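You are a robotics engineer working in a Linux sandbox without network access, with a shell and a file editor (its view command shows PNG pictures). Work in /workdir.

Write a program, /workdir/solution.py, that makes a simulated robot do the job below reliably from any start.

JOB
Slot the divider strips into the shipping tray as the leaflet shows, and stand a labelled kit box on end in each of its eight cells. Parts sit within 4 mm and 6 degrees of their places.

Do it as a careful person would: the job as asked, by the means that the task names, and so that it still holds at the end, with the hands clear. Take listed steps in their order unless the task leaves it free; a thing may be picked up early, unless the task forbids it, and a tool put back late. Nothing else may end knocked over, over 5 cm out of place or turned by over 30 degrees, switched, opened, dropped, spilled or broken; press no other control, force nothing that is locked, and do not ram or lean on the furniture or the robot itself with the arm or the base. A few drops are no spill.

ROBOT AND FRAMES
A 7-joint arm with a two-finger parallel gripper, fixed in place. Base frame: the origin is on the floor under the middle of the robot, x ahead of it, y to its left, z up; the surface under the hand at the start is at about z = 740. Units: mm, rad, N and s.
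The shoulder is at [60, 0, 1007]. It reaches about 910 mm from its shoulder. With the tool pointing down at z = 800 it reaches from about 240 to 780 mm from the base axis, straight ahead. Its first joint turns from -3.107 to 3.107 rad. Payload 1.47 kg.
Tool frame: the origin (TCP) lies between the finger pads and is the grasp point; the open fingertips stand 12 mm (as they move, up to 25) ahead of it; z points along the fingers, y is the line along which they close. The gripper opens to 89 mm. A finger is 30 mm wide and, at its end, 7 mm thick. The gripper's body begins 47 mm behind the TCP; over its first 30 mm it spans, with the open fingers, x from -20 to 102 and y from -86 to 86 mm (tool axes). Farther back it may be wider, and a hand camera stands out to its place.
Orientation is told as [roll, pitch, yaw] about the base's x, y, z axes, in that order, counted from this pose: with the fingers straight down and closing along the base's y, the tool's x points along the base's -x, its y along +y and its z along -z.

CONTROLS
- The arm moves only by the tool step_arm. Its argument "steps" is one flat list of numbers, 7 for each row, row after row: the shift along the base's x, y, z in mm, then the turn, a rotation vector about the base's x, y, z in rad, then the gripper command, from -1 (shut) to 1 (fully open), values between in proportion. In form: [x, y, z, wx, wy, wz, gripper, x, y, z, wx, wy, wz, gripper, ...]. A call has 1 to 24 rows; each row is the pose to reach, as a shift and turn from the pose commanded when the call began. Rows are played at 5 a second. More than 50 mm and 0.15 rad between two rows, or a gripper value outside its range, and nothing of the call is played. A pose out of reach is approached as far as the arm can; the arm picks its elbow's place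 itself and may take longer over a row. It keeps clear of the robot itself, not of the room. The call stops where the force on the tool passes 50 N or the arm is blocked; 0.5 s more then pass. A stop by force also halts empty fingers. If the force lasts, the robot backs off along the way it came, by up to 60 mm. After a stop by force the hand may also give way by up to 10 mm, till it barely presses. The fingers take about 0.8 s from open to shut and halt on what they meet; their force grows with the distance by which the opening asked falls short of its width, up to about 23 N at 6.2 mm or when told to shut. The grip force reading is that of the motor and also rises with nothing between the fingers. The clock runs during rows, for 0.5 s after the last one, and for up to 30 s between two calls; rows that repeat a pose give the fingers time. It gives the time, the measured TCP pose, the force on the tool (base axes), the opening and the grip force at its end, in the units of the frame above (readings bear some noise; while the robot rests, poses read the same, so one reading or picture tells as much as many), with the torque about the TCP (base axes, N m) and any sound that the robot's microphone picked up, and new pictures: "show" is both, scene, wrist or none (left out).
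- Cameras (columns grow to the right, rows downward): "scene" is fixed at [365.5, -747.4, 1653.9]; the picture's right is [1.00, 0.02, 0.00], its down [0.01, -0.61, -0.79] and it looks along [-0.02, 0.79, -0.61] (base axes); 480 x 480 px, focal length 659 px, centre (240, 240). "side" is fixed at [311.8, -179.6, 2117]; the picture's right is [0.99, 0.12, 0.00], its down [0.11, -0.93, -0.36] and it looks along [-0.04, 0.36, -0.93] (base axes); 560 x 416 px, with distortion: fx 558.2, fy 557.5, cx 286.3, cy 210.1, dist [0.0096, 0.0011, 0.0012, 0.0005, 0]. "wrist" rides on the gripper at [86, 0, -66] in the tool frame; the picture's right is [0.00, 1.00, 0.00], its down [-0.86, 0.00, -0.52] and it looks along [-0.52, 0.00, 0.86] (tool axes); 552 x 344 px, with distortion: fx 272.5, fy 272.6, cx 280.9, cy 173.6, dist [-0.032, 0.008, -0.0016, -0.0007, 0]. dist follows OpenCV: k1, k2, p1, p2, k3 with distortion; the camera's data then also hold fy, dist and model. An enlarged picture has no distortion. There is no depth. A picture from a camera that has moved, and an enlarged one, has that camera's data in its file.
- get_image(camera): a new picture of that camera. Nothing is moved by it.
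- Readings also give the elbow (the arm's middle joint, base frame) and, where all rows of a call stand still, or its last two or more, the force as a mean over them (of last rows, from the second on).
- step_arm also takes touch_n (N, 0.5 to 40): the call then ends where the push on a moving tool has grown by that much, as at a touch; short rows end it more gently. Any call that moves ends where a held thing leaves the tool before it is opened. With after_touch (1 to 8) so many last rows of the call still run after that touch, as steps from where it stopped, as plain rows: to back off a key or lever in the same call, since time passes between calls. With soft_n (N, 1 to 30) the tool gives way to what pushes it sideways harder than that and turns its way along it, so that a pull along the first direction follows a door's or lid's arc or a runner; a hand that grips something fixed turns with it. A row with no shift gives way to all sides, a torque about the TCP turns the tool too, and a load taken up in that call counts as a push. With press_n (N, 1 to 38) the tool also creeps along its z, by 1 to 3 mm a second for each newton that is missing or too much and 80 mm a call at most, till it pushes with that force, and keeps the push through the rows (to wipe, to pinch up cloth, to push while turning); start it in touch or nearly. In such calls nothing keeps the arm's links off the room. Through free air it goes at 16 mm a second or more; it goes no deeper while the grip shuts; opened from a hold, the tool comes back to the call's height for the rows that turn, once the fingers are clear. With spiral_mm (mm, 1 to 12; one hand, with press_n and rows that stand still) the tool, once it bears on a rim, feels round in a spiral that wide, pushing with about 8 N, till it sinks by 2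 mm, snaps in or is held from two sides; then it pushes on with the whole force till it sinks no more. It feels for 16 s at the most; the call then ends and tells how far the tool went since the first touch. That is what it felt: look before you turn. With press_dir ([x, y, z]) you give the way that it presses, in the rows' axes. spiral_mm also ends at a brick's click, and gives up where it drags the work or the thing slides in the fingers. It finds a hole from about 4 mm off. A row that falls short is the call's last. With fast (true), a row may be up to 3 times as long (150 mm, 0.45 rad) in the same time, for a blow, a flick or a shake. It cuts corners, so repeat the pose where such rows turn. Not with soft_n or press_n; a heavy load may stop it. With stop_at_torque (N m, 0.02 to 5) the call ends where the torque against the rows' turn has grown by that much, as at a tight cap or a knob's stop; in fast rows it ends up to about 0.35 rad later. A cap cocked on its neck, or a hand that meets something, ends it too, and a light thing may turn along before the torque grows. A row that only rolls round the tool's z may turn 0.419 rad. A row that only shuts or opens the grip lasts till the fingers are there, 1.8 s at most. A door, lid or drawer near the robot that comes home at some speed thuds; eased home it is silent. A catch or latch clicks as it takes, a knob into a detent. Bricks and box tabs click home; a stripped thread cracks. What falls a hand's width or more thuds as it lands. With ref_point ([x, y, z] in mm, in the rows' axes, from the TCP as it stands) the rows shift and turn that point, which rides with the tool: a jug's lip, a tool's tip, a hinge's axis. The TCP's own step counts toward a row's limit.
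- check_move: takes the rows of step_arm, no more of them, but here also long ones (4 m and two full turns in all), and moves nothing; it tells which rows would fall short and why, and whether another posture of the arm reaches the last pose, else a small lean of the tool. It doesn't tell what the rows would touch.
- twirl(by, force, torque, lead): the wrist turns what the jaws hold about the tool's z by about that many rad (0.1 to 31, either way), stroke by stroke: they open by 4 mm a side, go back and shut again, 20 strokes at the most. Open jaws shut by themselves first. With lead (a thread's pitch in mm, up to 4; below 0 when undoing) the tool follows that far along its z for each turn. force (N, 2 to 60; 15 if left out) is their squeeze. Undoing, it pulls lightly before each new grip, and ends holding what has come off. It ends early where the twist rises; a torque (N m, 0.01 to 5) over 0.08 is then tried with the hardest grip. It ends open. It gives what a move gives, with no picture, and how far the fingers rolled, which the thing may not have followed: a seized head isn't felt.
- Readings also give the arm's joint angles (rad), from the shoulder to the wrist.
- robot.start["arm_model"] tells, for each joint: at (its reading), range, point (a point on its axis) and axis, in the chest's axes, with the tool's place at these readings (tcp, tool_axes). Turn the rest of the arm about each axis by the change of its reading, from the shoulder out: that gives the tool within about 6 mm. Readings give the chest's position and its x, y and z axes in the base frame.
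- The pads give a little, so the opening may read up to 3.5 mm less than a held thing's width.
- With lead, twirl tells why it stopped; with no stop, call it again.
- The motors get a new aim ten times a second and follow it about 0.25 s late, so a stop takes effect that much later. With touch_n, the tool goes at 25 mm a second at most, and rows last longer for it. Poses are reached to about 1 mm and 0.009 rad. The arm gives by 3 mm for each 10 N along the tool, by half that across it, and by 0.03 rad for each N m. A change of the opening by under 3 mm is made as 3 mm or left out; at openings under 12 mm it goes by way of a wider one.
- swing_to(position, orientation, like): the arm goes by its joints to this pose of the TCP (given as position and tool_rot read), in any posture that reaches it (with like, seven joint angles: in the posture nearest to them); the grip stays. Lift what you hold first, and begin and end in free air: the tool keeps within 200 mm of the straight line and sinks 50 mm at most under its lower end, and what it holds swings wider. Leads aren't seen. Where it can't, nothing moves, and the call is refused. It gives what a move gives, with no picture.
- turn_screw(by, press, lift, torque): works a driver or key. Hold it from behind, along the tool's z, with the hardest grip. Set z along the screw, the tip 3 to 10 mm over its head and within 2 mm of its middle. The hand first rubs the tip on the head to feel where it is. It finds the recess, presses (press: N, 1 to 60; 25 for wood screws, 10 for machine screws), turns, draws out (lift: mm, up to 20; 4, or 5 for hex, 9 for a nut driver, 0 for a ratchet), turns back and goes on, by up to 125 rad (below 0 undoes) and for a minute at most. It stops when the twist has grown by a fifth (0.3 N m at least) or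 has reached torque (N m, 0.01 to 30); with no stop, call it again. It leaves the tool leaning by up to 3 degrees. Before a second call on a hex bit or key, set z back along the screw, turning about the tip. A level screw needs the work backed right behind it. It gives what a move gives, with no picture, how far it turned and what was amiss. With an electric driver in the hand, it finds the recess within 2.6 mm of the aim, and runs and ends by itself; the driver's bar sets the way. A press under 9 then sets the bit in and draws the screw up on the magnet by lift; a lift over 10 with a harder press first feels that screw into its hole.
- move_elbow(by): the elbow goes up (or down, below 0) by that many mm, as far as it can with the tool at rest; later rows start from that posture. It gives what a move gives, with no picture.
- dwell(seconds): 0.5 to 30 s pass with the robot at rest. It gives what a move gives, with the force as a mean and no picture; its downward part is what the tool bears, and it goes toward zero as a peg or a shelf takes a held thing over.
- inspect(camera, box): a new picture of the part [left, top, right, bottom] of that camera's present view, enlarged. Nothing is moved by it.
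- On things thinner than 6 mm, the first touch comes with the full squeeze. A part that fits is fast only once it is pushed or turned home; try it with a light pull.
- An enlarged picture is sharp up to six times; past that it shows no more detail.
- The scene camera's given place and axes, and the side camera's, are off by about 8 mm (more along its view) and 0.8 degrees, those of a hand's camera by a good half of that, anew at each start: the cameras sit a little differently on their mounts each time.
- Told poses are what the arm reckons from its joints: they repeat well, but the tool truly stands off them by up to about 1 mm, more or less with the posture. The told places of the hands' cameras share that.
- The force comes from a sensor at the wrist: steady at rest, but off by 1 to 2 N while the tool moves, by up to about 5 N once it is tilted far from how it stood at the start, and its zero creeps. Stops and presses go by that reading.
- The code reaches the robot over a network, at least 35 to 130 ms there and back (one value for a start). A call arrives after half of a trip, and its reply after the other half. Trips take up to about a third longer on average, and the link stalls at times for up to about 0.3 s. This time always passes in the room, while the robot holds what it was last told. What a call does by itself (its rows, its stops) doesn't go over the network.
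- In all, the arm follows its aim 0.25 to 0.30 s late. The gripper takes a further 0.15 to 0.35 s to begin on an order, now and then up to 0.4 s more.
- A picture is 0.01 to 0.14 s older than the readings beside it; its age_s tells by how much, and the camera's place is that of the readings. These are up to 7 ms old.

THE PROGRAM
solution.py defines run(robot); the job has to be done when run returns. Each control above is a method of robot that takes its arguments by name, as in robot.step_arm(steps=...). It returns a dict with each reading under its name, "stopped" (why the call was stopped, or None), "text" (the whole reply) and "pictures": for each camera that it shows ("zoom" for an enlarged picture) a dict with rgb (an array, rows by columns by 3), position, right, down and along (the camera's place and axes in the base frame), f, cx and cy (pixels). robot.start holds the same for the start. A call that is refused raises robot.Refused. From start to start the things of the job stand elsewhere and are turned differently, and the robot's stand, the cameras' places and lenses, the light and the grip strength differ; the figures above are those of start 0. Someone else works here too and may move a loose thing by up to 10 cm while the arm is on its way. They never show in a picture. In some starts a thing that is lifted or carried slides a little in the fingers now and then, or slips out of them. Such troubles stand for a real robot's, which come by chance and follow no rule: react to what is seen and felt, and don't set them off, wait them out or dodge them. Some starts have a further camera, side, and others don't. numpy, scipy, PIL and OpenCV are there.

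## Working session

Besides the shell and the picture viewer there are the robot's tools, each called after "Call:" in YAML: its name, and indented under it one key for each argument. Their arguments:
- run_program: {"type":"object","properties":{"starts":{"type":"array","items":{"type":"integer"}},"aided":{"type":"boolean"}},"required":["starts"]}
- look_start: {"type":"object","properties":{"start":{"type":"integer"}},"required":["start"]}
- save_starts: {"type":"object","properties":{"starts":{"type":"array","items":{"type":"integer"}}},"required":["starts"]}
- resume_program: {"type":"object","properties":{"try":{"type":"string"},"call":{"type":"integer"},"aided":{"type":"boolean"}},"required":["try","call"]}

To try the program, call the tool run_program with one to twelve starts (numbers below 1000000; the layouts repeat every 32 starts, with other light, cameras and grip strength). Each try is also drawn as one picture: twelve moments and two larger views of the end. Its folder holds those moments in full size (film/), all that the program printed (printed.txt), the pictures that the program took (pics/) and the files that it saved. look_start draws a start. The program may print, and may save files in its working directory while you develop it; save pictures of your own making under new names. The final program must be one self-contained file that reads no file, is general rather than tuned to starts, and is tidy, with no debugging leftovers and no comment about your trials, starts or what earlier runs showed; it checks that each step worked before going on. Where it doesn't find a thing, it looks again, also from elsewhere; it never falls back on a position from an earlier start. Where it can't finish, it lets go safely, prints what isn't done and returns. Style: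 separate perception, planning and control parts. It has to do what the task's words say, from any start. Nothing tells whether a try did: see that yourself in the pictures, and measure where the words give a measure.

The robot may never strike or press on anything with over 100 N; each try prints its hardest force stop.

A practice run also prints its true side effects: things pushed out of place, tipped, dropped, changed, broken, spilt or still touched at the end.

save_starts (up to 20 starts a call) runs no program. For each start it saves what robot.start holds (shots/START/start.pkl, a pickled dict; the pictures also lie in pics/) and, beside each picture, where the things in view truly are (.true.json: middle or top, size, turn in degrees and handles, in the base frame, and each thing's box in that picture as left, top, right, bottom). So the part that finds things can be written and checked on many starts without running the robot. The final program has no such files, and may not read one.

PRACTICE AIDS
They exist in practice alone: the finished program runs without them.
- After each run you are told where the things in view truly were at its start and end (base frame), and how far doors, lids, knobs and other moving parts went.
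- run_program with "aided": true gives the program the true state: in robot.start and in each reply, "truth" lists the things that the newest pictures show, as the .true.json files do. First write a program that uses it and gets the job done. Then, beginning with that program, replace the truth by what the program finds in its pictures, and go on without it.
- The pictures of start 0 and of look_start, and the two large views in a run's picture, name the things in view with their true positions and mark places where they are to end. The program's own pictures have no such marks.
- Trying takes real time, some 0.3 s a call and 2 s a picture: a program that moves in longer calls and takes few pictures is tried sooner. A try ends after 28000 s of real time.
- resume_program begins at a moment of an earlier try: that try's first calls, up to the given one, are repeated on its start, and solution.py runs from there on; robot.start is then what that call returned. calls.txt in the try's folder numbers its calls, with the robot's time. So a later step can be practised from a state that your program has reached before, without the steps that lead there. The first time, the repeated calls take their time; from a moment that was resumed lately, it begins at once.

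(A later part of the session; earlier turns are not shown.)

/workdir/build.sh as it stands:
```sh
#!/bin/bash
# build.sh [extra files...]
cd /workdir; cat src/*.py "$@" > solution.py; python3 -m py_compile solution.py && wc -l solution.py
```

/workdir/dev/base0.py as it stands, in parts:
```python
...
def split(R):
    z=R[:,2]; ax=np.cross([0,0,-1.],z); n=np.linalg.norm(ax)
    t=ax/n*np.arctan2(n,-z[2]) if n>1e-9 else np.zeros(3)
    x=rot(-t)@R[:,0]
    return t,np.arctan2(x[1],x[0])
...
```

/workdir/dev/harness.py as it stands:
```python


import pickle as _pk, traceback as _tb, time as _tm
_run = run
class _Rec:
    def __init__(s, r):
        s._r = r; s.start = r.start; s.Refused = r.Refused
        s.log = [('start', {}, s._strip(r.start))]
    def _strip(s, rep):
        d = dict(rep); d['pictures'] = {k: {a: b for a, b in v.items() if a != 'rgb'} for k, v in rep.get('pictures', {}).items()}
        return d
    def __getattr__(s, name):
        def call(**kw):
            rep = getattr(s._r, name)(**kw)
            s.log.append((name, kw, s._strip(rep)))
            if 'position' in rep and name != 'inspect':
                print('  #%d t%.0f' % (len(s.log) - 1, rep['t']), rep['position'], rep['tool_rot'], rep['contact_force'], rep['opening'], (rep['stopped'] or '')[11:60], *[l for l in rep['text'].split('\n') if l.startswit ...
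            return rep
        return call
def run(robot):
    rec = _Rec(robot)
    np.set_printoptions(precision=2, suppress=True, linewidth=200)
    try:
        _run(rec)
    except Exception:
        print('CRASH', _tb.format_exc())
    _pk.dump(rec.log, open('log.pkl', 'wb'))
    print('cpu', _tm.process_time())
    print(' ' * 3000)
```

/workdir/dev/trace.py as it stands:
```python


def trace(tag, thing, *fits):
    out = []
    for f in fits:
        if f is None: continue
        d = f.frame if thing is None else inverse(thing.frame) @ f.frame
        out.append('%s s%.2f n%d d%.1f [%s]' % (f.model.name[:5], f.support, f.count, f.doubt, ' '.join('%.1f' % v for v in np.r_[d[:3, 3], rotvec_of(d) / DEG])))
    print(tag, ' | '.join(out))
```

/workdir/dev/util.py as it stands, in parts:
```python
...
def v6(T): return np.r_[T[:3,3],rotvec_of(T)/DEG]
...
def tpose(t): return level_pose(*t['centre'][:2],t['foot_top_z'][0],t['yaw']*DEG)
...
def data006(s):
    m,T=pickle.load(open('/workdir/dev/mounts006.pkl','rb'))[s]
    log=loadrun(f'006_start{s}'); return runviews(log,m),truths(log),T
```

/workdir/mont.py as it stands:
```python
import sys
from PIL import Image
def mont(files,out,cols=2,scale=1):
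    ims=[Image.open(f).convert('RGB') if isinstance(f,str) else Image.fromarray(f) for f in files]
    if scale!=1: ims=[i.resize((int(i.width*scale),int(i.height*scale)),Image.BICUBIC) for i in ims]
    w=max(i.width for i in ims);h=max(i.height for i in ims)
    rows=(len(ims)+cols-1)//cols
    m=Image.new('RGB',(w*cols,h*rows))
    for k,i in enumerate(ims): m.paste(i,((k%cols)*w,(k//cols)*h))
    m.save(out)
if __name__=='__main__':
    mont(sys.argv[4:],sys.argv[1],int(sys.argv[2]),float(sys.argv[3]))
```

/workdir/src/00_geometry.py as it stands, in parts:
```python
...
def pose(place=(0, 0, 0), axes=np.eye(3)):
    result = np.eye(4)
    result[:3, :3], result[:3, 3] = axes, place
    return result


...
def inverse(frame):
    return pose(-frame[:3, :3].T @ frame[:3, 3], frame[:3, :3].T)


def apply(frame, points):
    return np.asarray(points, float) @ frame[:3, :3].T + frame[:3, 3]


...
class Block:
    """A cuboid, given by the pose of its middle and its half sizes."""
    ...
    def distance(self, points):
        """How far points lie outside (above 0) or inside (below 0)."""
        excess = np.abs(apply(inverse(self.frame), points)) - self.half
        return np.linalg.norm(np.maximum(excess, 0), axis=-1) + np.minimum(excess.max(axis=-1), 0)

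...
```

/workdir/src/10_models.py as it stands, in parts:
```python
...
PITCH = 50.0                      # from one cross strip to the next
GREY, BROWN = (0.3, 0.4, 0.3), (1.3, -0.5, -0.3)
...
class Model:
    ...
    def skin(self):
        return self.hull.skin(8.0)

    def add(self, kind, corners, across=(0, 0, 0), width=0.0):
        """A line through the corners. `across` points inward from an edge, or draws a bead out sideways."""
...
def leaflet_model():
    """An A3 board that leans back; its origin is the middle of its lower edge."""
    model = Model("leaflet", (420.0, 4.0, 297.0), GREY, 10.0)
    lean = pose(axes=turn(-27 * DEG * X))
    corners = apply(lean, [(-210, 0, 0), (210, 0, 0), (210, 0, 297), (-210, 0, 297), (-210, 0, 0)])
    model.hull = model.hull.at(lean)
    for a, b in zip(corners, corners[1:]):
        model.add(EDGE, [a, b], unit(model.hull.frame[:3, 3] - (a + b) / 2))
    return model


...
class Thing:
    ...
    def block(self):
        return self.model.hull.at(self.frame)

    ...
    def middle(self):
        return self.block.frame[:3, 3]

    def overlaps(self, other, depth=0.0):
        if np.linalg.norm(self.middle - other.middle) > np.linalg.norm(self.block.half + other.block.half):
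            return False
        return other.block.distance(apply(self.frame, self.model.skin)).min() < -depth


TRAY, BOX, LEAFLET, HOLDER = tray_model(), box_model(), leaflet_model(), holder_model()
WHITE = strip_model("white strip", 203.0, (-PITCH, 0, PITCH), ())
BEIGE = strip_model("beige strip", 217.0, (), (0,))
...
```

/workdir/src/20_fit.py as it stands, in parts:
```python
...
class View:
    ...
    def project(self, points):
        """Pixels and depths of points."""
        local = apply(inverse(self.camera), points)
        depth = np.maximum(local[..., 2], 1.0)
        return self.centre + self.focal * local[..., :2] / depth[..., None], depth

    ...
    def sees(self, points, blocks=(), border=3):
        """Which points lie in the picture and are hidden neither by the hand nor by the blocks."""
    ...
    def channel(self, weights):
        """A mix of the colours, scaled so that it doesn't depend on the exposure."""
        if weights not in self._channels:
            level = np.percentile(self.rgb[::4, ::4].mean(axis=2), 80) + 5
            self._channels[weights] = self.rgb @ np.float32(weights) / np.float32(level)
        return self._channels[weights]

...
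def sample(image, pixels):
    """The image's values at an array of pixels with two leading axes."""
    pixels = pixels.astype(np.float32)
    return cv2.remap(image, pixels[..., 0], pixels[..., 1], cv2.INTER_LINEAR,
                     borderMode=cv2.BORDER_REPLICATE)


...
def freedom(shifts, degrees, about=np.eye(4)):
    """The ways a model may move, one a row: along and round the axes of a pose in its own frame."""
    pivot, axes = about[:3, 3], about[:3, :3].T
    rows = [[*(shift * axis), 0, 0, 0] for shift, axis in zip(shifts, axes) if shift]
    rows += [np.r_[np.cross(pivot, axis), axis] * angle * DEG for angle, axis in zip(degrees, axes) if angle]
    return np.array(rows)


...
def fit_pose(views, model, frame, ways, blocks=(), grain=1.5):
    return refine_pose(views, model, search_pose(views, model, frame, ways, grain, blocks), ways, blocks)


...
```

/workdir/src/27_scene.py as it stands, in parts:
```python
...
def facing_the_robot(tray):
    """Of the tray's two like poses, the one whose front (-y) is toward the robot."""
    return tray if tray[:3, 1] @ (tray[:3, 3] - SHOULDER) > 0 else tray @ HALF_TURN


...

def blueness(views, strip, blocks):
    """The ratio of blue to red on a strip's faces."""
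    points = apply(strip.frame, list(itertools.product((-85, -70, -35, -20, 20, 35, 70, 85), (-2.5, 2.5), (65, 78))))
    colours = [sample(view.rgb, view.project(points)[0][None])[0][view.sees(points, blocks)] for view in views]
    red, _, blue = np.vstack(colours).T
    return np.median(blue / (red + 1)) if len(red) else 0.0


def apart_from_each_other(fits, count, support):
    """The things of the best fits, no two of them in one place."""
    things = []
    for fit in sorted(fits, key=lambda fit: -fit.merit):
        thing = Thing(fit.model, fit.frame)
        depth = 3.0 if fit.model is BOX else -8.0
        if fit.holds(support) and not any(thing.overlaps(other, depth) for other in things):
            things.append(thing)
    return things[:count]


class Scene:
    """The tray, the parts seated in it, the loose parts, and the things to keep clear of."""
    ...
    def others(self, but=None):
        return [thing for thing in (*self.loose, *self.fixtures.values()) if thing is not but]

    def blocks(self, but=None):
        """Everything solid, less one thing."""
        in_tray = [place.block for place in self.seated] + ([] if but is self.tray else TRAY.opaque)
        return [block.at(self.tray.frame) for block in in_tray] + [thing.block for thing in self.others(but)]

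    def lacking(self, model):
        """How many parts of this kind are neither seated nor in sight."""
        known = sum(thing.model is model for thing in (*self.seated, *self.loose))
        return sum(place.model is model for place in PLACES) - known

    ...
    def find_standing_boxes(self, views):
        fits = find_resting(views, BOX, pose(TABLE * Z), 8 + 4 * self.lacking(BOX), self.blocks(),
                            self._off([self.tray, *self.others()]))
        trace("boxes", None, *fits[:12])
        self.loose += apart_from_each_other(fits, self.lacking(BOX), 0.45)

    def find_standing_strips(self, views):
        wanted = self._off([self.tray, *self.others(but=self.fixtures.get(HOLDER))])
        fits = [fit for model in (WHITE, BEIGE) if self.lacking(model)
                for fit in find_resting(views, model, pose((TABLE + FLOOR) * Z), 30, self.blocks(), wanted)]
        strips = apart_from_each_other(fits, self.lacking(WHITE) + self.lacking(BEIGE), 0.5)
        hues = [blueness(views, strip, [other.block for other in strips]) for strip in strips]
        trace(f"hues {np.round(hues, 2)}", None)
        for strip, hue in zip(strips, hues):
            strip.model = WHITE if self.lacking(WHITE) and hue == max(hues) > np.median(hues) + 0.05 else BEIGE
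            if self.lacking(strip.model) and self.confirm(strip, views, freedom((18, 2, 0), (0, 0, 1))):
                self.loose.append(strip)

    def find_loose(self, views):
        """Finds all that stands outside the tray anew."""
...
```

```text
at place kit b s0.07 n128 d1.7 [-4.0 8.1 -10.7 -0.1 0.1 2.1]
  seated? [0.06, 0.1, 0.06, 0.09, 0.06, 0.05, 0.06, 0.08, 0.06, 0.03, 0.04, 0.07] 4s
  grips [(556, 2, 58), (556, 2, 58), (679, 2, 58), (626, 2, 58), (626, 2, 58), (476, 2, 58), (476, 2, 58), (476, 2, 58), (650, 2, 20), (587, 0, 20), (624, 2, 20), (603, 1, 20)] 6s
fixture leafl s0.76 n209 d0.3 [599.7 298.4 740.0 0.0 0.0 -45.9] | leafl s0.62 n163 d0.3 [677.2 218.6 740.0 0.0 0.0 -46.0]
boxes kit b s0.67 n1106 d0.1 [300.1 418.3 740.0 0.0 0.0 -45.7] | kit b s0.67 n1105 d0.1 [300.1 418.3 740.0 0.0 0.0 -45.7] | kit b s0.67 n1103 d0.1 [300.1 418.3 740.0 0.0 0.0 -45.6] | kit b s0.73 n963 d0.1 [421.5 530.4 740.0 0.0 0.0 -34.9] | kit b s0.
hues [0.63 0.68 0.54 0.65] 
confirm beige s0.84 n865 d0.2 [0.0 -0.0 0.0 0.0 0.0 -0.0]
confirm beige s0.68 n780 d0.2 [-6.9 0.0 0.0 0.0 0.0 0.1]
confirm beige s0.77 n917 d0.2 [0.0 0.0 0.0 0.0 0.0 -0.0]
fixture strip s0.81 n497 d0.2 [585.8 80.4 740.0 0.0 0.0 -54.0] | strip s0.81 n497 d0.2 [585.8 80.4 740.0 0.0 0.0 126.0]
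11 24s [('kit', 0.9), ('kit', 1.0), ('kit', 0.9), ('kit', 0.8), ('kit', 0.8), ('kit', 0.9), ('kit', 0.9), ('kit', 0.5), ('bei', 0.0), ('bei', 59.9), ('bei', 0.8), ('lea', 27.3), ('str', 0.4)]
at place white s0.07 n91 d1.2 [2.7 1.3 5.3 0.1 0.8 -0.0]
at place beige s0.08 n113 d0.9 [-5.5 0.1 -9.5 -0.7 0.4 1.8]
at place beige s0.08 n120 d1.0 [-4.5 -6.0 -10.8 -0.5 -0.6 1.2]
at place beige s0.10 n118 d1.0 [-0.2 -2.3 -8.5 -0.6 1.3 -0.4]
at place kit b s0.07 n131 d1.6 [-6.1 1.4 -2.3 -0.7 1.1 0.2]
at place kit b s0.04 n77 d2.1 [-6.6 3.2 -3.1 -0.6 0.1 0.2]
at place kit b s0.06 n98 d1.5 [-4.4 -8.5 10.2 -0.2 0.2 2.8]
at place kit b s0.09 n123 d2.3 [-10.4 -2.8 6.7 -1.0 0.7 0.6]
at place kit b s0.05 n91 d1.9 [-4.8 3.9 4.6 0.2 0.4 -0.6]
at place kit b s0.02 n49 d2.2 [-0.7 7.5 11.0 -0.5 0.7 2.9]
at place kit b s0.03 n60 d1.9 [11.0 0.9 -0.9 -0.3 -1.6 -2.5]
at place kit b s0.07 n118 d1.3 [-9.8 -3.6 -3.8 0.7 0.8 -2.1]
  seated? [0.07, 0.08, 0.08, 0.1, 0.07, 0.04, 0.06, 0.09, 0.05, 0.02, 0.03, 0.07] 3s
  grips [(482, 2, 58), (482, 2, 58), (482, 2, 58), (642, 2, 58), (642, 2, 58), (604, 2, 58), (604, 2, 58), (722, 24, 60), (559, 2, 20), (451, 2, 20), (506, 2, 20)] 3s
fixture leafl s0.81 n223 d0.3 [707.4 259.7 740.0 0.0 0.0 -46.0] | leafl s0.69 n202 d0.5 [682.1 286.2 740.0 0.0 0.0 -46.1]
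boxes kit b s0.72 n998 d0.1 [517.6 472.5 740.0 0.0 0.0 -46.4] | kit b s0.61 n938 d0.1 [406.0 420.1 740.0 0.0 0.0 -34.7] | kit b s0.61 n936 d0.1 [406.0 420.1 740.0 0.0 0.0 -34.6] | kit b s0.61 n879 d0.2 [344.1 375.3 740.0 0.0 0.0 -44.9] | kit b s0.61 
hues [0.79 0.81 0.83 0.82] 
confirm beige s0.83 n778 d0.2 [0.0 0.0 0.0 0.0 0.0 -0.0]
confirm beige s0.75 n694 d0.2 [0.0 0.0 0.0 0.0 0.0 -0.0]
confirm beige s0.63 n563 d0.2 [6.9 0.1 0.0 0.0 0.0 0.0]
fixture strip s0.75 n360 d0.3 [721.9 23.6 740.0 0.0 0.0 130.1] | strip s0.75 n359 d0.3 [721.9 23.7 740.0 0.0 0.0 -49.9]
13 20s [('kit', 0.6), ('kit', 1.0), ('kit', 1.1), ('kit', 0.9), ('kit', 1.1), ('kit', 0.4), ('kit', 0.9), ('kit', 0.5), ('bei', 0.3), ('bei', 0.8), ('bei', 60.1), ('lea', 26.6), ('str', 0.7)]
at place white s0.09 n141 d0.8 [4.9 -6.4 10.8 0.8 1.0 -1.7]
at place beige s0.09 n131 d0.8 [-3.1 7.7 -7.9 -0.1 -1.1 -0.2]
at place beige s0.04 n49 d1.1 [2.2 -3.3 -10.9 0.3 0.6 0.0]
at place beige s0.08 n103 d1.1 [-1.0 -1.1 10.7 -1.0 -0.3 2.2]
at place kit b s0.09 n156 d1.7 [-10.8 5.5 6.4 -0.9 1.7 -2.0]
at place kit b s0.04 n72 d1.8 [-10.9 0.3 2.5 0.4 1.6 2.2]
at place kit b s0.05 n98 d1.3 [-8.3 1.2 1.9 -0.7 1.0 2.0]
at place kit b s0.07 n112 d1.6 [4.1 -3.8 4.7 -0.2 0.6 -0.1]
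at place kit b s0.08 n142 d1.6 [7.8 4.0 1.5 -1.1 -0.1 -0.1]
at place kit b s0.04 n74 d1.7 [8.0 -1.6 0.9 -0.2 -0.9 -0.2]
at place kit b s0.05 n101 d1.6 [8.4 0.1 2.2 -0.1 -1.2 -0.2]
at place kit b s0.06 n101 d2.1 [8.1 7.4 -8.6 -0.2 -0.1 1.6]
  seated? [0.09, 0.09, 0.04, 0.08, 0.09, 0.04, 0.05, 0.07, 0.08, 0.04, 0.05, 0.06] 3s
  grips [(658, 3, 58), (544, 3, 58), (544, 3, 58), (471, 3, 58), (471, 3, 58), (372, 3, 58), (573, 2, 58), (420, 3, 58), (639, 2, 20), (686, 2, 20), (599, 2, 20)] 4s
fixture leafl s0.82 n224 d0.3 [685.4 360.3 740.0 0.0 0.0 -46.3] | leafl s0.76 n206 d0.3 [685.1 360.7 740.0 0.0 0.0 -46.2]
boxes kit b s0.70 n1132 d0.1 [354.7 509.6 740.0 0.0 0.0 -63.5] | kit b s0.73 n813 d0.1 [504.4 586.6 740.0 0.0 0.0 -27.8] | kit b s0.65 n912 d0.2 [293.1 447.7 740.0 0.0 0.0 -39.2] | kit b s0.64 n908 d0.2 [292.8 447.9 740.0 0.0 0.0 -39.3] | kit b s0.64
hues [0.64 0.75 0.58 0.59] 
confirm beige s0.67 n691 d0.2 [0.0 0.1 0.0 0.0 0.0 0.0]
confirm white s0.64 n622 d0.1 [0.0 -0.0 0.0 0.0 0.0 -0.0]
confirm beige s0.66 n497 d0.2 [-0.0 0.0 0.0 0.0 0.0 -0.0]
confirm beige s0.67 n496 d0.2 [0.0 0.0 0.0 0.0 0.0 -0.0]
fixture strip s0.85 n332 d0.2 [691.7 129.7 740.0 0.0 0.0 166.7] | strip s0.85 n332 d0.2 [691.7 129.7 740.0 0.0 0.0 -13.3]
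16 22s [('kit', 0.9), ('kit', 1.4), ('kit', 1.2), ('kit', 0.8), ('kit', 0.7), ('kit', 0.9), ('kit', 1.8), ('kit', 1.5), ('bei', 0.9), ('whi', 0.9), ('bei', 0.4), ('bei', 0.8), ('lea', 25.4), ('str', 0.7)]
at place white s0.05 n75 d1.2 [1.3 1.5 -6.9 -0.4 -1.3 -0.2]
at place beige s0.07 n87 d1.0 [1.5 2.1 -11.0 0.4 -1.5 -0.3]
at place beige s0.09 n127 d1.0 [-5.1 3.1 -8.6 -0.0 0.2 0.7]
at place beige s0.06 n84 d1.1 [3.4 -8.6 -10.6 -0.5 -0.5 -0.8]
at place kit b s0.05 n92 d1.9 [-5.5 5.7 3.2 -0.4 0.5 2.0]
at place kit b s0.05 n108 d1.1 [-2.6 -8.4 4.7 0.1 -0.8 3.0]
at place kit b s0.05 n91 d2.0 [-3.9 2.3 -2.5 -0.6 -1.0 -3.1]
at place kit b s0.06 n82 d2.2 [-5.1 -8.1 7.6 -0.1 1.8 1.6]
at place kit b s0.05 n96 d2.0 [6.6 10.7 6.8 0.9 -0.8 1.5]
at place kit b s0.04 n75 d1.8 [7.6 2.9 7.0 0.9 0.3 0.1]
at place kit b s0.04 n67 d2.7 [2.3 -4.1 -6.9 0.4 -0.3 -0.2]
at place kit b s0.06 n94 d1.5 [-1.0 -8.7 11.0 -0.2 0.4 2.5]
  seated? [0.05, 0.07, 0.09, 0.06, 0.05, 0.05, 0.05, 0.06, 0.05, 0.04, 0.04, 0.06] 3s
  grips [(589, 2, 58), (736, 28, 62), (505, 2, 58), (505, 2, 58), (505, 2, 58), (511, 2, 58), (438, 2, 58), (438, 2, 58), (687, 3, 20), (612, 0, 20), (658, 2, 20), (633, 2, 20)] 3s
fixture leafl s0.83 n254 d0.2 [570.0 343.1 740.0 0.0 0.0 -44.2] | leafl s0.59 n176 d0.5 [585.9 327.5 740.0 0.0 0.0 -44.2]
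boxes kit b s0.72 n1174 d0.1 [232.6 534.1 740.0 0.0 0.0 -44.3] | kit b s0.71 n1161 d0.1 [232.6 534.2 740.0 0.0 0.0 -44.4] | kit b s0.71 n1155 d0.1 [232.8 533.9 740.0 0.0 0.0 -44.2] | kit b s0.73 n1052 d0.1 [183.1 471.4 740.0 0.0 0.0 -47.2] | kit b s0
hues [0.55 0.55 0.59 0.69] 
confirm beige s0.78 n880 d0.2 [0.0 0.0 0.0 0.0 0.0 0.0]
confirm beige s0.81 n845 d0.2 [0.0 0.0 0.0 0.0 0.0 0.0]
confirm beige s0.79 n804 d0.2 [-0.0 0.0 0.0 0.0 0.0 0.0]
confirm white s0.81 n671 d0.2 [-0.0 0.1 0.0 0.0 0.0 0.0]
fixture strip s0.95 n421 d0.2 [535.4 105.6 740.0 0.0 0.0 154.4] | strip s0.95 n421 d0.2 [535.4 105.6 740.0 0.0 0.0 -25.6]
0 19s [('kit', 0.4), ('kit', 0.5), ('kit', 0.2), ('kit', 1.0), ('kit', 0.9), ('kit', 0.8), ('kit', 0.4), ('kit', 1.1), ('bei', 0.8), ('bei', 0.6), ('bei', 1.0), ('whi', 0.9), ('lea', 28.0), ('str', 0.9)]
at place white s0.11 n149 d0.8 [1.1 0.0 -9.5 0.1 -0.4 1.6]
at place beige s0.14 n193 d0.7 [0.3 -1.8 -11.5 -0.4 -1.6 -1.0]
at place beige s0.12 n155 d0.9 [0.2 -3.0 -8.3 0.2 0.1 -0.0]
at place beige s0.19 n232 d0.7 [-1.0 -2.9 10.4 0.1 0.4 -0.2]
at place kit b s0.09 n161 d1.1 [-5.9 -0.4 1.5 0.6 0.6 2.2]
at place kit b s0.06 n113 d1.3 [-5.8 -1.3 4.8 0.0 0.5 -2.3]
at place kit b s0.09 n144 d1.2 [-8.9 1.4 -8.0 -0.3 1.3 2.6]
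at place kit b s0.13 n179 d1.2 [2.8 -3.1 -5.1 1.2 -1.0 0.2]
at place kit b s0.08 n151 d1.1 [4.5 4.0 6.8 -0.2 0.3 -1.4]
at place kit b s0.07 n143 d1.4 [5.5 1.3 -8.4 0.5 1.9 -0.2]
at place kit b s0.05 n82 d1.3 [6.5 -8.8 10.4 -0.4 -0.5 -0.4]
at place kit b s0.09 n132 d1.4 [9.0 -3.9 -3.0 0.7 -1.1 0.5]
  seated? [0.11, 0.14, 0.12, 0.19, 0.09, 0.06, 0.09, 0.13, 0.08, 0.07, 0.05, 0.09] 3s
  grips [(561, 2, 58), (561, 2, 58), (561, 2, 58), (487, 2, 58), (487, 2, 58), (487, 2, 58), (682, 2, 58), (371, 2, 58), (506, 2, 20), (469, 2, 20), (547, 2, 20), (437, 0, 20)] 4s
fixture leafl s0.84 n225 d0.2 [708.4 262.6 740.0 0.0 0.0 -43.8] | leafl s0.61 n114 d1.3 [217.3 790.3 740.0 0.0 0.0 45.0]
boxes kit b s0.69 n960 d0.1 [443.5 516.0 740.0 0.0 0.0 -34.2] | kit b s0.68 n942 d0.1 [443.4 516.1 740.0 0.0 0.0 -34.2] | kit b s0.66 n913 d0.2 [294.9 398.6 740.0 0.0 0.0 -45.1] | kit b s0.62 n909 d0.1 [360.2 439.6 740.0 0.0 0.0 -47.2] | kit b s0.62 
hues [0.71 0.7  0.71 0.74] 
confirm beige s0.82 n783 d0.2 [-0.0 -0.0 0.0 0.0 0.0 0.0]
confirm beige s0.80 n765 d0.2 [0.0 -0.0 0.0 0.0 0.0 0.0]
confirm beige s0.81 n567 d0.2 [0.0 0.0 0.0 0.0 0.0 0.0]
fixture strip s0.82 n424 d0.2 [693.4 69.8 740.0 0.0 0.0 -51.2] | strip s0.82 n424 d0.2 [693.4 69.8 740.0 0.0 0.0 128.8]
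3 21s [('kit', 0.5), ('kit', 0.6), ('kit', 0.4), ('kit', 0.5), ('kit', 0.5), ('kit', 0.2), ('kit', 0.9), ('kit', 1.2), ('bei', 0.6), ('bei', 0.5), ('bei', 0.3), ('lea', 27.4), ('str', 1.3)]
at place white s0.05 n72 d1.1 [-3.7 -6.7 -6.9 -0.1 0.4 0.1]
at place beige s0.07 n101 d0.9 [-4.5 8.5 -7.0 0.1 -1.4 1.8]
at place beige s0.05 n67 d1.1 [0.9 -3.6 -6.5 -0.1 0.7 2.1]
at place beige s0.07 n96 d1.2 [0.8 -3.2 -6.9 0.0 -0.5 0.2]
at place kit b s0.06 n101 d2.1 [7.2 7.6 -3.6 0.2 -0.6 -3.1]
at place kit b s0.04 n70 d2.0 [-11.3 8.0 2.1 0.1 1.6 0.8]
at place kit b s0.04 n77 d2.1 [-7.8 -0.4 -11.7 0.1 0.6 -2.6]
at place kit b s0.05 n81 d2.6 [-6.4 -6.5 -0.9 0.1 1.2 0.2]
at place kit b s0.06 n105 d2.5 [3.0 8.1 -3.1 0.0 -0.3 -2.3]
at place kit b s0.02 n39 d2.0 [9.5 3.7 11.7 -0.3 -0.9 2.9]
at place kit b s0.05 n98 d1.9 [11.1 -0.0 0.6 1.0 -1.9 -1.4]
at place kit b s0.11 n170 d1.7 [11.9 -0.2 -13.3 0.8 -1.4 0.3]
  seated? [0.05, 0.07, 0.05, 0.07, 0.06, 0.04, 0.04, 0.05, 0.06, 0.02, 0.05, 0.11] 3s
  grips [(643, 3, 58), (643, 3, 58), (463, 3, 58), (532, 3, 58), (532, 3, 58), (597, 3, 58), (384, 3, 58), (462, 3, 58), (613, 2, 20), (664, 2, 20), (716, 2, 20)] 4s
fixture leafl s0.83 n242 d0.2 [664.0 388.2 740.0 0.0 0.0 -43.0] | leafl s0.71 n209 d0.4 [657.5 394.4 740.0 0.0 0.0 -43.0]
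boxes kit b s0.78 n1283 d0.1 [378.9 503.9 740.0 0.0 0.0 -42.2] | kit b s0.72 n1193 d0.1 [330.8 449.2 740.0 0.0 0.0 -32.2] | kit b s0.71 n1186 d0.1 [330.9 449.2 740.0 0.0 0.0 -32.2] | kit b s0.77 n796 d0.1 [460.7 586.3 740.0 0.0 0.0 -55.6] | kit b s0.
hues [0.6  0.68 0.61 0.6 ] 
confirm beige s0.90 n883 d0.2 [0.0 0.0 0.0 0.0 0.0 0.0]
confirm white s0.79 n1040 d0.2 [0.5 -0.0 0.0 0.0 0.0 0.0]
confirm beige s0.86 n806 d0.2 [0.0 0.0 0.0 0.0 0.0 0.0]
confirm beige s0.85 n588 d0.2 [0.0 -0.0 0.0 0.0 0.0 0.0]
fixture strip s0.94 n457 d0.2 [666.1 122.0 740.0 0.0 0.0 -55.8] | strip s0.94 n457 d0.2 [666.1 122.0 740.0 0.0 0.0 124.2]
4 22s [('kit', 1.3), ('kit', 0.8), ('kit', 0.9), ('kit', 0.8), ('kit', 1.5), ('kit', 1.5), ('kit', 1.0), ('kit', 0.8), ('bei', 2.0), ('whi', 1.2), ('bei', 1.3), ('bei', 1.7), ('lea', 25.8), ('str', 1.5)]
at place white s0.10 n142 d0.9 [1.3 2.9 -2.7 -0.0 0.0 -0.2]
at place beige s0.13 n170 d0.7 [2.4 2.3 -7.4 0.3 0.9 0.1]
at place beige s0.13 n186 d0.6 [-5.3 1.8 -10.9 0.4 -0.6 1.5]
at place beige s0.14 n217 d0.7 [-6.3 7.7 -10.5 0.1 -0.3 0.1]
at place kit b s0.09 n180 d1.0 [-4.3 -4.1 6.4 0.3 -0.2 -2.5]
at place kit b s0.06 n109 d1.3 [-5.5 -6.7 -10.9 0.7 -0.3 2.0]
at place kit b s0.09 n171 d1.0 [-7.3 2.7 -1.2 -0.4 -0.7 1.6]
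at place kit b s0.16 n271 d0.9 [5.7 -1.5 -8.6 -0.4 0.1 -1.3]
at place kit b s0.06 n127 d1.0 [-7.1 2.6 -4.0 -0.2 0.3 2.3]
at place kit b s0.04 n84 d1.7 [-8.4 -7.4 11.5 0.1 0.1 -2.4]
at place kit b s0.06 n116 d1.5 [-1.4 -4.7 -9.6 -0.7 -0.9 1.6]
at place kit b s0.11 n179 d1.0 [-8.5 -9.1 -4.0 -0.8 -0.0 -2.0]
  seated? [0.1, 0.13, 0.13, 0.14, 0.09, 0.06, 0.09, 0.16, 0.06, 0.04, 0.06, 0.11] 3s
  grips [(596, 2, 58), (525, 2, 58), (525, 2, 58), (710, 10, 58), (462, 8, 51), (462, 8, 51), (681, 2, 58), (533, 2, 58), (591, 2, 20), (537, 1, 20), (646, 2, 20), (702, 2, 20)] 5s
fixture leafl s0.83 n203 d0.2 [653.8 343.2 740.0 0.0 0.0 -45.0] | leafl s0.78 n191 d0.3 [661.5 335.5 740.0 0.0 0.0 -45.0]
boxes kit b s0.74 n1105 d0.1 [398.0 530.3 740.0 0.0 0.0 -30.2] | kit b s0.68 n991 d0.1 [344.0 480.7 740.0 0.0 0.0 -50.1] | kit b s0.68 n991 d0.1 [344.0 480.7 740.0 0.0 0.0 -50.1] | kit b s0.65 n898 d0.2 [292.9 418.4 740.0 0.0 0.0 -32.4] | kit b s0.64
hues [0.7  0.77 0.62 0.62] 
confirm beige s0.82 n843 d0.2 [0.0 0.0 0.0 0.0 0.0 0.0]
confirm white s0.75 n742 d0.1 [-0.0 -0.0 0.0 0.0 0.0 -0.0]
confirm beige s0.75 n582 d0.2 [0.0 -0.0 0.0 0.0 0.0 0.0]
confirm beige s0.73 n578 d0.2 [-0.0 -0.0 0.0 0.0 0.0 0.0]
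fixture strip s0.87 n361 d0.2 [682.9 86.6 740.0 0.0 0.0 -23.3] | strip s0.87 n361 d0.2 [682.9 86.6 740.0 0.0 0.0 156.7]
5 25s [('kit', 0.3), ('kit', 0.3), ('kit', 0.3), ('kit', 0.6), ('kit', 0.7), ('kit', 0.7), ('kit', 0.6), ('kit', 0.7), ('bei', 0.6), ('whi', 0.4), ('bei', 0.2), ('bei', 0.3), ('lea', 25.9), ('str', 0.6)]
at place white s0.20 n276 d0.8 [0.3 3.0 -6.7 -0.1 -0.4 0.1]
at place beige s0.25 n334 d0.5 [-3.7 -0.1 -12.4 -0.0 -0.3 -0.1]
at place beige s0.22 n275 d0.7 [0.0 -4.4 -10.2 0.0 0.3 0.2]
at place beige s0.22 n318 d0.6 [-8.2 7.7 -10.0 -0.4 1.6 -1.2]
at place kit b s0.10 n178 d0.9 [-4.8 0.1 7.7 0.0 0.0 -2.4]
at place kit b s0.11 n228 d0.9 [3.3 8.2 10.2 -0.1 0.4 -3.5]
at place kit b s0.11 n198 d1.2 [-7.0 1.0 -7.8 0.7 -0.0 1.5]
at place kit b s0.11 n146 d1.4 [0.8 -6.4 -10.1 0.2 -0.5 -2.4]
at place kit b s0.09 n182 d1.1 [-6.3 8.1 -5.0 0.0 0.8 -2.2]
at place kit b s0.07 n146 d1.1 [6.5 -1.3 8.5 -0.1 -0.2 2.0]
at place kit b s0.09 n184 d1.1 [-3.2 0.2 -3.4 0.2 0.0 -1.9]
at place kit b s0.09 n133 d1.2 [2.6 -5.1 9.3 0.5 0.1 0.1]
  seated? [0.2, 0.25, 0.22, 0.22, 0.1, 0.11, 0.11, 0.11, 0.09, 0.07, 0.09, 0.09] 3s
  grips [(629, 2, 58), (558, 2, 58), (558, 2, 58), (479, 2, 58), (479, 2, 58), (642, 2, 58), (463, 2, 58), (642, 2, 58), (680, 2, 20), (587, 0, 20), (645, 2, 20), (614, 2, 20)] 3s
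fixture leafl s0.86 n188 d0.2 [734.2 262.8 740.0 0.0 0.0 -45.9] | leafl s0.69 n156 d0.4 [708.8 289.1 740.0 0.0 0.0 -45.9]
boxes kit b s0.82 n1176 d0.1 [558.9 485.4 740.0 0.0 0.0 -59.4] | kit b s0.76 n1178 d0.1 [408.9 428.8 740.0 0.0 0.0 -42.8] | kit b s0.76 n1178 d0.1 [408.8 428.9 740.0 0.0 0.0 -42.8] | kit b s0.78 n1027 d0.1 [362.0 365.3 740.0 0.0 0.0 -41.0] | kit b s0
hues [0.81 0.69 0.68 0.67] 
confirm white s0.79 n940 d0.2 [0.0 0.0 0.0 0.0 0.0 0.0]
confirm beige s0.80 n759 d0.2 [0.0 -0.0 0.0 0.0 0.0 0.0]
confirm beige s0.78 n680 d0.2 [0.0 0.0 0.0 0.0 0.0 0.0]
confirm beige s0.77 n517 d0.2 [0.0 -0.0 0.0 0.0 0.0 -0.0]
fixture strip s0.99 n437 d0.2 [690.1 33.5 740.0 0.0 0.0 -66.9] | strip s0.99 n437 d0.2 [690.1 33.5 740.0 0.0 0.0 113.1]
6 22s [('kit', 0.9), ('kit', 0.2), ('kit', 0.2), ('kit', 0.3), ('kit', 0.3), ('kit', 0.3), ('kit', 0.2), ('kit', 0.3), ('whi', 0.8), ('bei', 0.3), ('bei', 0.7), ('bei', 1.2), ('lea', 26.0), ('str', 1.2)]
at place white s0.10 n138 d0.9 [-0.1 3.2 -6.5 0.0 -0.3 1.0]
at place beige s0.19 n248 d0.5 [3.5 -1.1 -1.4 0.4 1.6 0.3]
at place beige s0.09 n114 d0.8 [1.6 1.4 -10.6 -0.2 -1.0 2.2]
at place beige s0.15 n208 d0.5 [3.4 -8.5 -3.6 -0.6 1.6 0.0]
at place kit b s0.09 n159 d0.8 [-5.5 1.6 9.3 0.6 0.2 2.0]
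at place kit b s0.07 n129 d1.0 [-5.7 -2.8 -8.5 0.3 1.7 -2.9]
at place kit b s0.07 n117 d1.3 [-6.4 -7.3 9.7 0.4 -0.1 1.6]
at place kit b s0.11 n176 d0.9 [4.6 -3.1 2.4 -0.8 0.3 0.1]
at place kit b s0.09 n164 d1.2 [7.4 0.9 5.0 0.1 0.2 1.0]
at place kit b s0.04 n87 d1.2 [8.9 0.7 5.3 0.3 -0.6 2.6]
at place kit b s0.04 n74 d1.4 [7.1 8.8 7.1 0.1 0.1 0.9]
at place kit b s0.09 n155 d1.1 [8.6 1.7 -1.4 0.3 -0.3 -1.7]
  seated? [0.1, 0.19, 0.09, 0.15, 0.09, 0.07, 0.07, 0.11, 0.09, 0.04, 0.04, 0.09] 3s
  grips [(696, 2, 58), (553, 2, 58), (553, 2, 58), (474, 2, 58), (474, 2, 58), (580, 2, 58), (488, 2, 58), (488, 2, 58), (547, 1, 20), (603, 2, 20), (659, 2, 20), (716, 2, 20)] 4s
```

```bash
cd /workdir && python3 - <<'E'
s=open('src/10_models.py').read()
a=s.index("    def overlaps"); b=s.index("TRAY, BOX, LEAFLET, HOLDER =")
s=s[:a]+'''    def overlaps(self, other):
        """Whether the two can't both be there."""
        core = Block(self.block.frame, np.maximum(self.block.half - 7, 0.1))
        return other.block.distance(core.skin(8.0)).min() < 3


'''+s[b:]
open('src/10_models.py','w').write(s)
s=open('src/27_scene.py').read()
s=s.replace("        depth = 3.0 if fit.model is BOX else -8.0\n","").replace("overlaps(other, depth)","overlaps(other)")
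a=s.index("def blueness"); b=s.index("def apart_from_each")
s=s[:a]+'''def is_notched(views, frame, blocks):
    """Whether a strip's top edge is broken by slots, as the white one's is."""
    along = np.add.outer((-PITCH, 0, PITCH), np.arange(-16, 16.1, 0.5))
    points = apply(frame, along[..., None] * X + WHITE.size[2] * Z)
    lines = np.vstack([sample(view.channel(GREY), view.project(points)[0])[view.sees(points, blocks).all(axis=1)]
                       for view in views])
    dips = ndimage.uniform_filter1d(lines, 9, axis=1).min(axis=1) / np.percentile(lines, 70, axis=1)
    trace(f"notch {np.median(dips):.2f}", None)
    return len(dips) > 0 and np.median(dips) < 0.88


'''+s[b:]
a=s.index("        strips = apart_from_each_other"); b=s.index("            if self.lacking(strip.model)")
s=s[:a]+'''        for strip in apart_from_each_other(fits, self.lacking(WHITE) + self.lacking(BEIGE), 0.5):
            strip.model = WHITE if is_notched(views, strip.frame, self.blocks()) else BEIGE
'''+s[b:]
s=s.replace('''        trace("boxes", None, *fits[:12])\n''','')
open('src/27_scene.py','w').write(s)
E
cd dev; cat > t7.py <<'E'
import util
from util import *
import time
cv2.setNumThreads(1)
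def tr(tag,*a):
    if tag.startswith(('notch',)): print(tag[5:],end=' ')
util.trace=tr
for s in map(int,sys.argv[1:]):
    V,TT,T=data006(s); V=V[:11]
    sc=Scene(facing_the_robot(T)); t0=time.time(); sc.find_loose(V); t1=time.time()
    print(s,'%.0fs'%(t1-t0),[round(min([np.linalg.norm(t.middle[:2]-u['centre'][:2]).item() for t in sc.others() if t.model.name.split()[0 if t.model is not HOLDER else 1] in u['name']],default=-1),1) for u in TT])
    L=tpose([t for t in TT if t['name']=='leaflet'][0])@pose(-94*Y); f=fit_pose(V,LEAFLET,L,freedom((3,4,4),(2,0,1)),sc.blocks(but=sc.fixtures.get(LEAFLET))); print('   leaflet',round(f.support,2),v6(inverse(L)@f.frame))
E
(python3 t7.py 0 3 4 5 6 > /tmp/b.txt 2>&1 & python3 t7.py 7 8 9 11 13 16; wait; cat /tmp/b.txt) | cut -c1-250
```

```text
 0.57  0.95  0.96  0.96 7 21s [-1, 1.5, 1.0, 1.4, 2.4, 0.2, 0.6, 1.1, 1.4, 0.5, 0.3, 0.8, 0.5, 1.2, 25.1]
   leaflet 1.0 [-1.52 -0.41  4.67 -2.75  0.    0.04]
 0.54  0.96  0.96  0.96 8 24s [-1, 0.6, 1.0, 1.2, 0.8, 1.2, 1.5, 1.1, 1.5, 1.7, 1.5, 1.8, 2.0, 1.3, 796.8]
   leaflet 0.85 [ 0.39 -1.01  3.68 -2.37  0.    0.25]
 0.98  0.60  0.97  0.98 9 22s [-1, 0.9, 1.0, 0.1, 0.3, 0.4, 1.0, 0.7, 0.7, 0.6, 0.1, 0.7, 0.6, 26.7, 0.9]
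   leaflet 1.0 [-0.58 -1.98  4.24 -2.11 -0.   -0.18]
 0.97  0.68  0.96  0.97 11 25s [-1, 0.4, 0.8, 0.0, 0.7, 1.3, 0.5, 0.9, 0.8, 1.1, 0.4, 0.9, 0.5, 27.3, 0.4]
   leaflet 0.96 [-0.27 -1.74  5.26 -2.13  0.    0.02]
 0.98  0.97  0.63  0.99 13 26s [-1, 0.6, 0.3, 0.8, 0.4, 0.4, 0.9, 1.0, 0.6, 0.5, 0.8, 0.9, 1.0, 0.6, 26.6]
   leaflet 0.99 [-1.4  -2.13  4.81 -1.75 -0.   -0.03]
 0.98  0.56  0.98  0.97 16 29s [-1, 0.9, 0.8, 0.4, 0.9, 1.8, 1.2, 0.9, 1.4, 0.9, 1.1, 1.7, 0.4, 0.7, 25.4]
   leaflet 0.98 [ 0.06 -1.37  5.28 -2.41  0.01 -0.35]
 0.97  0.97  0.97  0.60 0 20s [-1, 0.9, 0.6, 0.8, 1.0, 1.1, 1.0, 0.4, 0.4, 0.6, 0.3, 0.6, 0.5, 28.0, 0.9]
   leaflet 1.0 [-0.89 -2.81  5.11 -2.75 -0.   -0.09]
 0.98  0.98  0.97  0.64 3 20s [-1, 0.2, 0.6, 0.5, 0.3, 0.9, 0.4, 0.5, 0.5, 0.7, 1.2, 0.2, 0.6, 1.3, 27.4]
   leaflet 0.99 [ 0.25 -2.67  4.38 -2.34  0.    0.19]
 0.96  0.47  0.97  0.96 4 22s [-1, 1.2, 2.0, 1.3, 1.7, 1.5, 0.8, 1.3, 0.8, 0.8, 1.4, 1.0, 1.8, 25.8, 1.5]
   leaflet 1.0 [ 0.96 -1.54  4.89 -2.22 -0.   -0.02]
 0.97  0.59  0.96  0.97 5 27s [-1, 0.4, 0.3, 0.2, 0.6, 0.1, 0.6, 0.3, 0.3, 0.6, 0.5, 0.7, 0.3, 25.9, 0.6]
   leaflet 1.0 [-0.31 -1.61  5.41 -2.57  0.   -0.09]
 0.62  0.99  0.99  0.97 6 28s [-1, 0.8, 0.3, 0.7, 1.2, 0.1, 0.3, 0.2, 0.9, 0.4, 0.2, 0.3, 0.4, 1.2, 26.0]
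   leaflet 0.99 [ 0.41 -1.53  4.78 -1.72 -0.   -0.1 ]
```

```bash
cd /workdir && sed -i 's/lean = pose(axes=turn(-27 \* DEG \* X))/lean = pose(4.8 * Z, turn(-29.3 * DEG * X))/' src/10_models.py && sed -i 's/np.median(dips) < 0.88/np.median(dips) < 0.83/' src/27_scene.py && ./build.sh dev/trace.py dev/harness.py
```

```text
1431 solution.py
```

Call:
run_program:
  starts: [0,2]
  aided: true

```text
start 0: the program ran to its end; ended at 160 s after 72 calls; force stops 0; side effects: none; picture: runs/008_start0/film.png
truly, at the start (base frame, mm): shipping tray middle [355.0, 355.0, 775.0], turned -45.0 degrees; white divider strip middle [497.0, 24.0, 789.0], turned -26.0 degrees; beige divider strip middle [523.0, 78.0, 789.0], turned -26.0 degrees; beige divider strip middle [549.0, 132.0, 789.0], turned -26.0 degrees; beige divider strip middle [575.0, 186.0, 789.0], turned -26.0 degrees; labelled kit box middle [132.0, 364.0, 815.0], turned -38.0 degrees; labelled kit box middle [184.0, 471.0, 815.0], turned -47.0 degrees; labelled kit box middle [233.0, 534.0, 815.0], turned -44.0 degrees; labelled kit box middle [325.0, 629.0, 815.0], turned -72.0 degrees; labelled kit box middle [13.0, 532.0, 815.0], turned -51.0 degrees; labelled kit box middle [53.0, 587.0, 815.0], turned -47.0 degrees; labelled kit box middle [125.0, 631.0, 815.0], turned -59.0 degrees; labelled kit box middle [210.0, 713.0, 815.0], turned -64.0 degrees
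truly, at the end (base frame, mm): shipping tray middle [355.0, 355.0, 775.0], turned -45.0 degrees; white divider strip middle [517.0, 48.0, 792.0], turned -26.0 degrees; beige divider strip middle [524.0, 80.0, 789.0], turned -26.0 degrees; beige divider strip middle [549.0, 132.0, 789.0], turned -26.0 degrees; beige divider strip middle [575.0, 186.0, 789.0], turned -26.0 degrees; labelled kit box middle [132.0, 364.0, 815.0], turned -38.0 degrees; labelled kit box middle [184.0, 471.0, 815.0], turned -47.0 degrees; labelled kit box middle [233.0, 534.0, 815.0], turned -44.0 degrees; labelled kit box middle [325.0, 629.0, 815.0], turned -72.0 degrees; labelled kit box middle [13.0, 532.0, 815.0], turned -51.0 degrees; labelled kit box middle [53.0, 587.0, 815.0], turned -47.0 degrees; labelled kit box middle [125.0, 631.0, 815.0], turned -59.0 degrees; labelled kit box middle [210.0, 713.0, 815.0], turned -64.0 degrees

start 2: the program ran to its end; ended at 1434 s after 807 calls; force stops 0; side effects: sh kit7 is still touched; picture: runs/008_start2/film.png
truly, at the start (base frame, mm): shipping tray middle [390.0, 395.0, 775.0], turned -43.0 degrees; white divider strip middle [525.0, 53.0, 789.0], turned -34.0 degrees; beige divider strip middle [558.0, 103.0, 789.0], turned -34.0 degrees; beige divider strip middle [591.0, 153.0, 789.0], turned -34.0 degrees; beige divider strip middle [624.0, 203.0, 789.0], turned -34.0 degrees; labelled kit box middle [151.0, 404.0, 815.0], turned -62.0 degrees; labelled kit box middle [190.0, 477.0, 815.0], turned -55.0 degrees; labelled kit box middle [244.0, 540.0, 815.0], turned -23.0 degrees; labelled kit box middle [328.0, 627.0, 815.0], turned -17.0 degrees; labelled kit box middle [42.0, 538.0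, 815.0], turned -26.0 degrees; labelled kit box middle [101.0, 611.0, 815.0], turned -54.0 degrees; labelled kit box middle [160.0, 654.0, 815.0], turned -46.0 degrees; labelled kit box middle [267.0, 763.0, 815.0], turned -23.0 degrees; strip holder middle [574.0, 128.0, 751.0], turned -34.0 degrees
truly, at the end (base frame, mm): shipping tray middle [391.0, 393.0, 775.0], turned -44.0 degrees; white divider strip middle [391.0, 393.0, 791.0], turned 46.0 degrees; beige divider strip middle [426.0, 428.0, 791.0], turned 136.0 degrees; beige divider strip middle [391.0, 393.0, 791.0], turned 136.0 degrees; beige divider strip middle [356.0, 357.0, 791.0], turned 136.0 degrees; labelled kit box middle [404.0, 485.0, 820.0], turned -45.0 degrees; labelled kit box middle [369.0, 450.0, 820.0], turned -44.0 degrees; labelled kit box middle [301.0, 373.0, 820.0], turned -45.0 degrees; labelled kit box middle [411.0, 337.0, 820.0], turned -44.0 degrees; labelled kit box middle [333.0, 413.0, 820.0], turned -45.0 degrees; labelled kit box middle [484.0, 409.0, 820.0], turned -45.0 degrees; labelled kit box middle [446.0, 374.0, 820.0], turned -44.0 degrees; labelled kit box middle [340.0, 434.0, 1059.0], turned 139.0 degrees; leaflet middle [642.0, 477.0, 873.0], turned -44.0 degrees
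```

```bash
cd /workdir; for s in 0 2; do grep -E 'Looking|DONE|CRASH|cpu' runs/008_start$s/printed.txt | cut -c1-200; done; grep -v '^  #' runs/008_start0/printed.txt | cut -c1-170 | head -70
```

```text
Looking again: the arm stopped in row 7: the held thing left the tool; the commanded pose is now the measured one.
Looking again: the arm stopped in row 7: the arm was blocked (arm near the robot's body); the commanded pose is now the measured one.
Looking again: the arm fell short of its goal.
NOT DONE from place 0
cpu 61.063784503
Looking again: the white strip doesn't sit in its place.
Looking again: the beige strip doesn't sit in its place.
Looking again: the beige strip doesn't sit in its place.
Looking again: the beige strip doesn't sit in its place.
Looking again: the kit box doesn't sit in its place.
Looking again: the kit box doesn't sit in its place.
Looking again: the kit box doesn't sit in its place.
Looking again: the kit box doesn't sit in its place.
Looking again: the tray isn't where it was.
Looking again: the tray isn't where it was.
Looking again: the tray isn't where it was.
NOT DONE from place 11
cpu 167.093680506
first tray tray s1.00 n395 d0.2 [354.7 356.6 738.6 0.0 0.0 -44.8]
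mount [-1.53  1.05 -1.17] [ 0.   -0.01  0.12] tray [354.57 354.87 739.97] 
at place white s0.13 n193 d0.9 [-2.3 -3.1 0.4 0.3 0.5 -2.2]
at place beige s0.13 n184 d0.7 [1.0 -1.2 -9.6 0.4 -1.9 -1.9]
at place beige s0.13 n182 d0.9 [-0.0 -5.6 -7.1 -0.0 0.4 1.0]
at place beige s0.17 n219 d0.8 [-3.9 -6.4 -2.5 0.1 0.9 -1.2]
at place kit b s0.06 n114 d1.4 [-7.6 7.1 9.0 0.5 0.6 0.7]
at place kit b s0.09 n180 d0.9 [-3.8 -7.7 9.3 -0.5 0.3 3.3]
at place kit b s0.09 n156 d1.1 [-8.0 1.7 -10.7 -0.2 0.9 2.3]
at place kit b s0.12 n186 d1.3 [2.6 -3.5 -10.4 1.4 -1.4 0.3]
at place kit b s0.07 n145 d1.4 [-1.7 4.7 -4.9 -0.8 0.1 -0.6]
at place kit b s0.05 n98 d1.4 [9.5 -1.7 5.7 -0.3 -0.6 0.6]
at place kit b s0.05 n84 d1.2 [7.3 -6.0 10.3 -0.0 -0.7 0.2]
at place kit b s0.09 n144 d1.3 [8.6 -4.3 1.4 0.9 -1.1 0.7]
fixture leafl s0.98 n350 d0.2 [569.1 342.5 740.0 0.0 0.0 -44.0] | leafl s0.83 n261 d0.2 [648.9 265.4 740.0 0.0 0.0 -44.0]
notch 0.97 
confirm beige s0.77 n973 d0.1 [0.0 -0.0 0.0 0.0 0.0 -0.0]
notch 0.97 
confirm beige s0.81 n892 d0.2 [0.0 0.0 0.0 0.0 0.0 0.0]
notch 0.97 
confirm beige s0.81 n942 d0.2 [0.0 0.0 0.0 0.0 0.0 -0.0]
notch 0.63 
confirm white s0.88 n822 d0.1 [0.1 0.0 0.0 0.0 0.0 0.0]
fixture strip s0.93 n457 d0.2 [535.7 105.8 740.0 0.0 0.0 -25.6] | strip s0.93 n457 d0.2 [535.7 105.8 740.0 0.0 0.0 154.4]
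stock [('kit b', 232.0, 534.0), ('kit b', 183.0, 471.0), ('kit b', 325.0, 629.0), ('kit b', 131.0, 364.0), ('kit b', 13.0, 532.0), ('kit b', 210.0, 712.0), ('kit b', 125.
--- place 0 from [496.65  24.48 789.  ] grip cost 0 open 20 
confirm white s1.00 n255 d0.3 [0.0 0.0 0.0 0.0 0.0 -0.2]
gone? beige s0.96 n164 d0.2 [0.0 0.5 0.0 0.0 0.0 -0.1]
gone? beige s0.97 n161 d0.2 [0.0 -0.6 0.0 0.0 0.0 -0.0]
gone? beige s0.97 n212 d0.1 [0.1 -0.2 0.0 0.0 0.0 -0.1]
confirm white s0.89 n115 d0.5 [-0.2 0.0 0.1 0.1 0.1 -0.1]
hold white s0.90 n188 d0.4 [-0.0 -0.3 0.1 0.4 -0.0 0.2] | white s0.90 n189 d0.4 [-0.1 -0.3 -0.4 0.4 -0.0 0.2]
Looking again: the arm stopped in row 7: the held thing left the tool; the commanded pose is now the measured one.
find tray tray s1.00 n990 d0.1 [-0.3 0.1 0.0 0.0 0.0 -0.0]
at place white s0.16 n96 d1.1 [-8.1 -7.5 8.2 0.2 0.0 0.2]
at place beige s0.15 n99 d1.6 [-4.5 -0.6 -9.2 -0.4 -1.6 -1.9]
at place beige s0.11 n60 d1.7 [3.4 -7.3 -10.8 -0.2 -0.2 1.9]
at place beige s0.25 n117 d1.5 [-4.8 -8.6 -7.4 -0.6 -1.2 0.4]
at place kit b s0.07 n55 d3.7 [7.1 6.6 5.6 0.3 -0.3 -3.4]
at place kit b s0.03 n18 d3.3 [-10.3 -7.9 1.1 0.3 0.3 0.6]
at place kit b s0.07 n36 d2.9 [-8.0 -9.3 -0.6 0.3 -1.0 2.3]
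at place kit b s0.10 n55 d2.6 [-4.8 -7.4 -2.2 0.3 0.7 -0.1]
at place kit b s0.07 n57 d3.9 [4.9 6.1 6.9 -0.2 -1.2 2.8]
at place kit b s0.06 n43 d3.9 [6.3 -8.1 9.3 0.1 -1.4 2.0]
at place kit b s0.09 n50 d2.4 [0.8 -8.1 3.1 -0.4 -1.4 0.7]
at place kit b s0.13 n77 d3.0 [6.7 -10.2 -4.0 -0.7 -0.9 1.4]
fixture leafl s1.00 n218 d0.2 [569.0 342.8 740.0 0.0 0.0 -44.0] | leafl s0.68 n104 d1.4 [-51.9 217.7 740.0 -0.0 -0.0 -179.9]
notch 0.97 
confirm beige s0.81 n632 d0.2 [0.0 0.0 0.0 0.0 0.0 -0.0]
notch 0.95 
confirm beige s0.77 n563 d0.2 [0.0 0.0 0.0 0.0 0.0 -0.0]
fixture strip s0.73 n358 d0.2 [535.6 105.7 740.0 0.0 0.0 -25.5] | strip s0.73 n358 d0.2 [535.6 105.7 740.0 0.0 0.0 154.5]
stock [('kit b', 325.0, 629.0), ('kit b', 233.0, 534.0), ('kit b', 184.0, 471.0), ('kit b', 53.0, 587.0), ('kit b', 13.0, 532.0), ('kit b', 210.0, 713.0), ('kit b', 125.0
Looking again: the arm stopped in row 7: the arm was blocked (arm near the robot's body); the commanded pose is now the measured one.
Looking again: the arm fell short of its goal.
NOT DONE from place 0
cpu 61.063784503
                                                                                                                                                                          
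```

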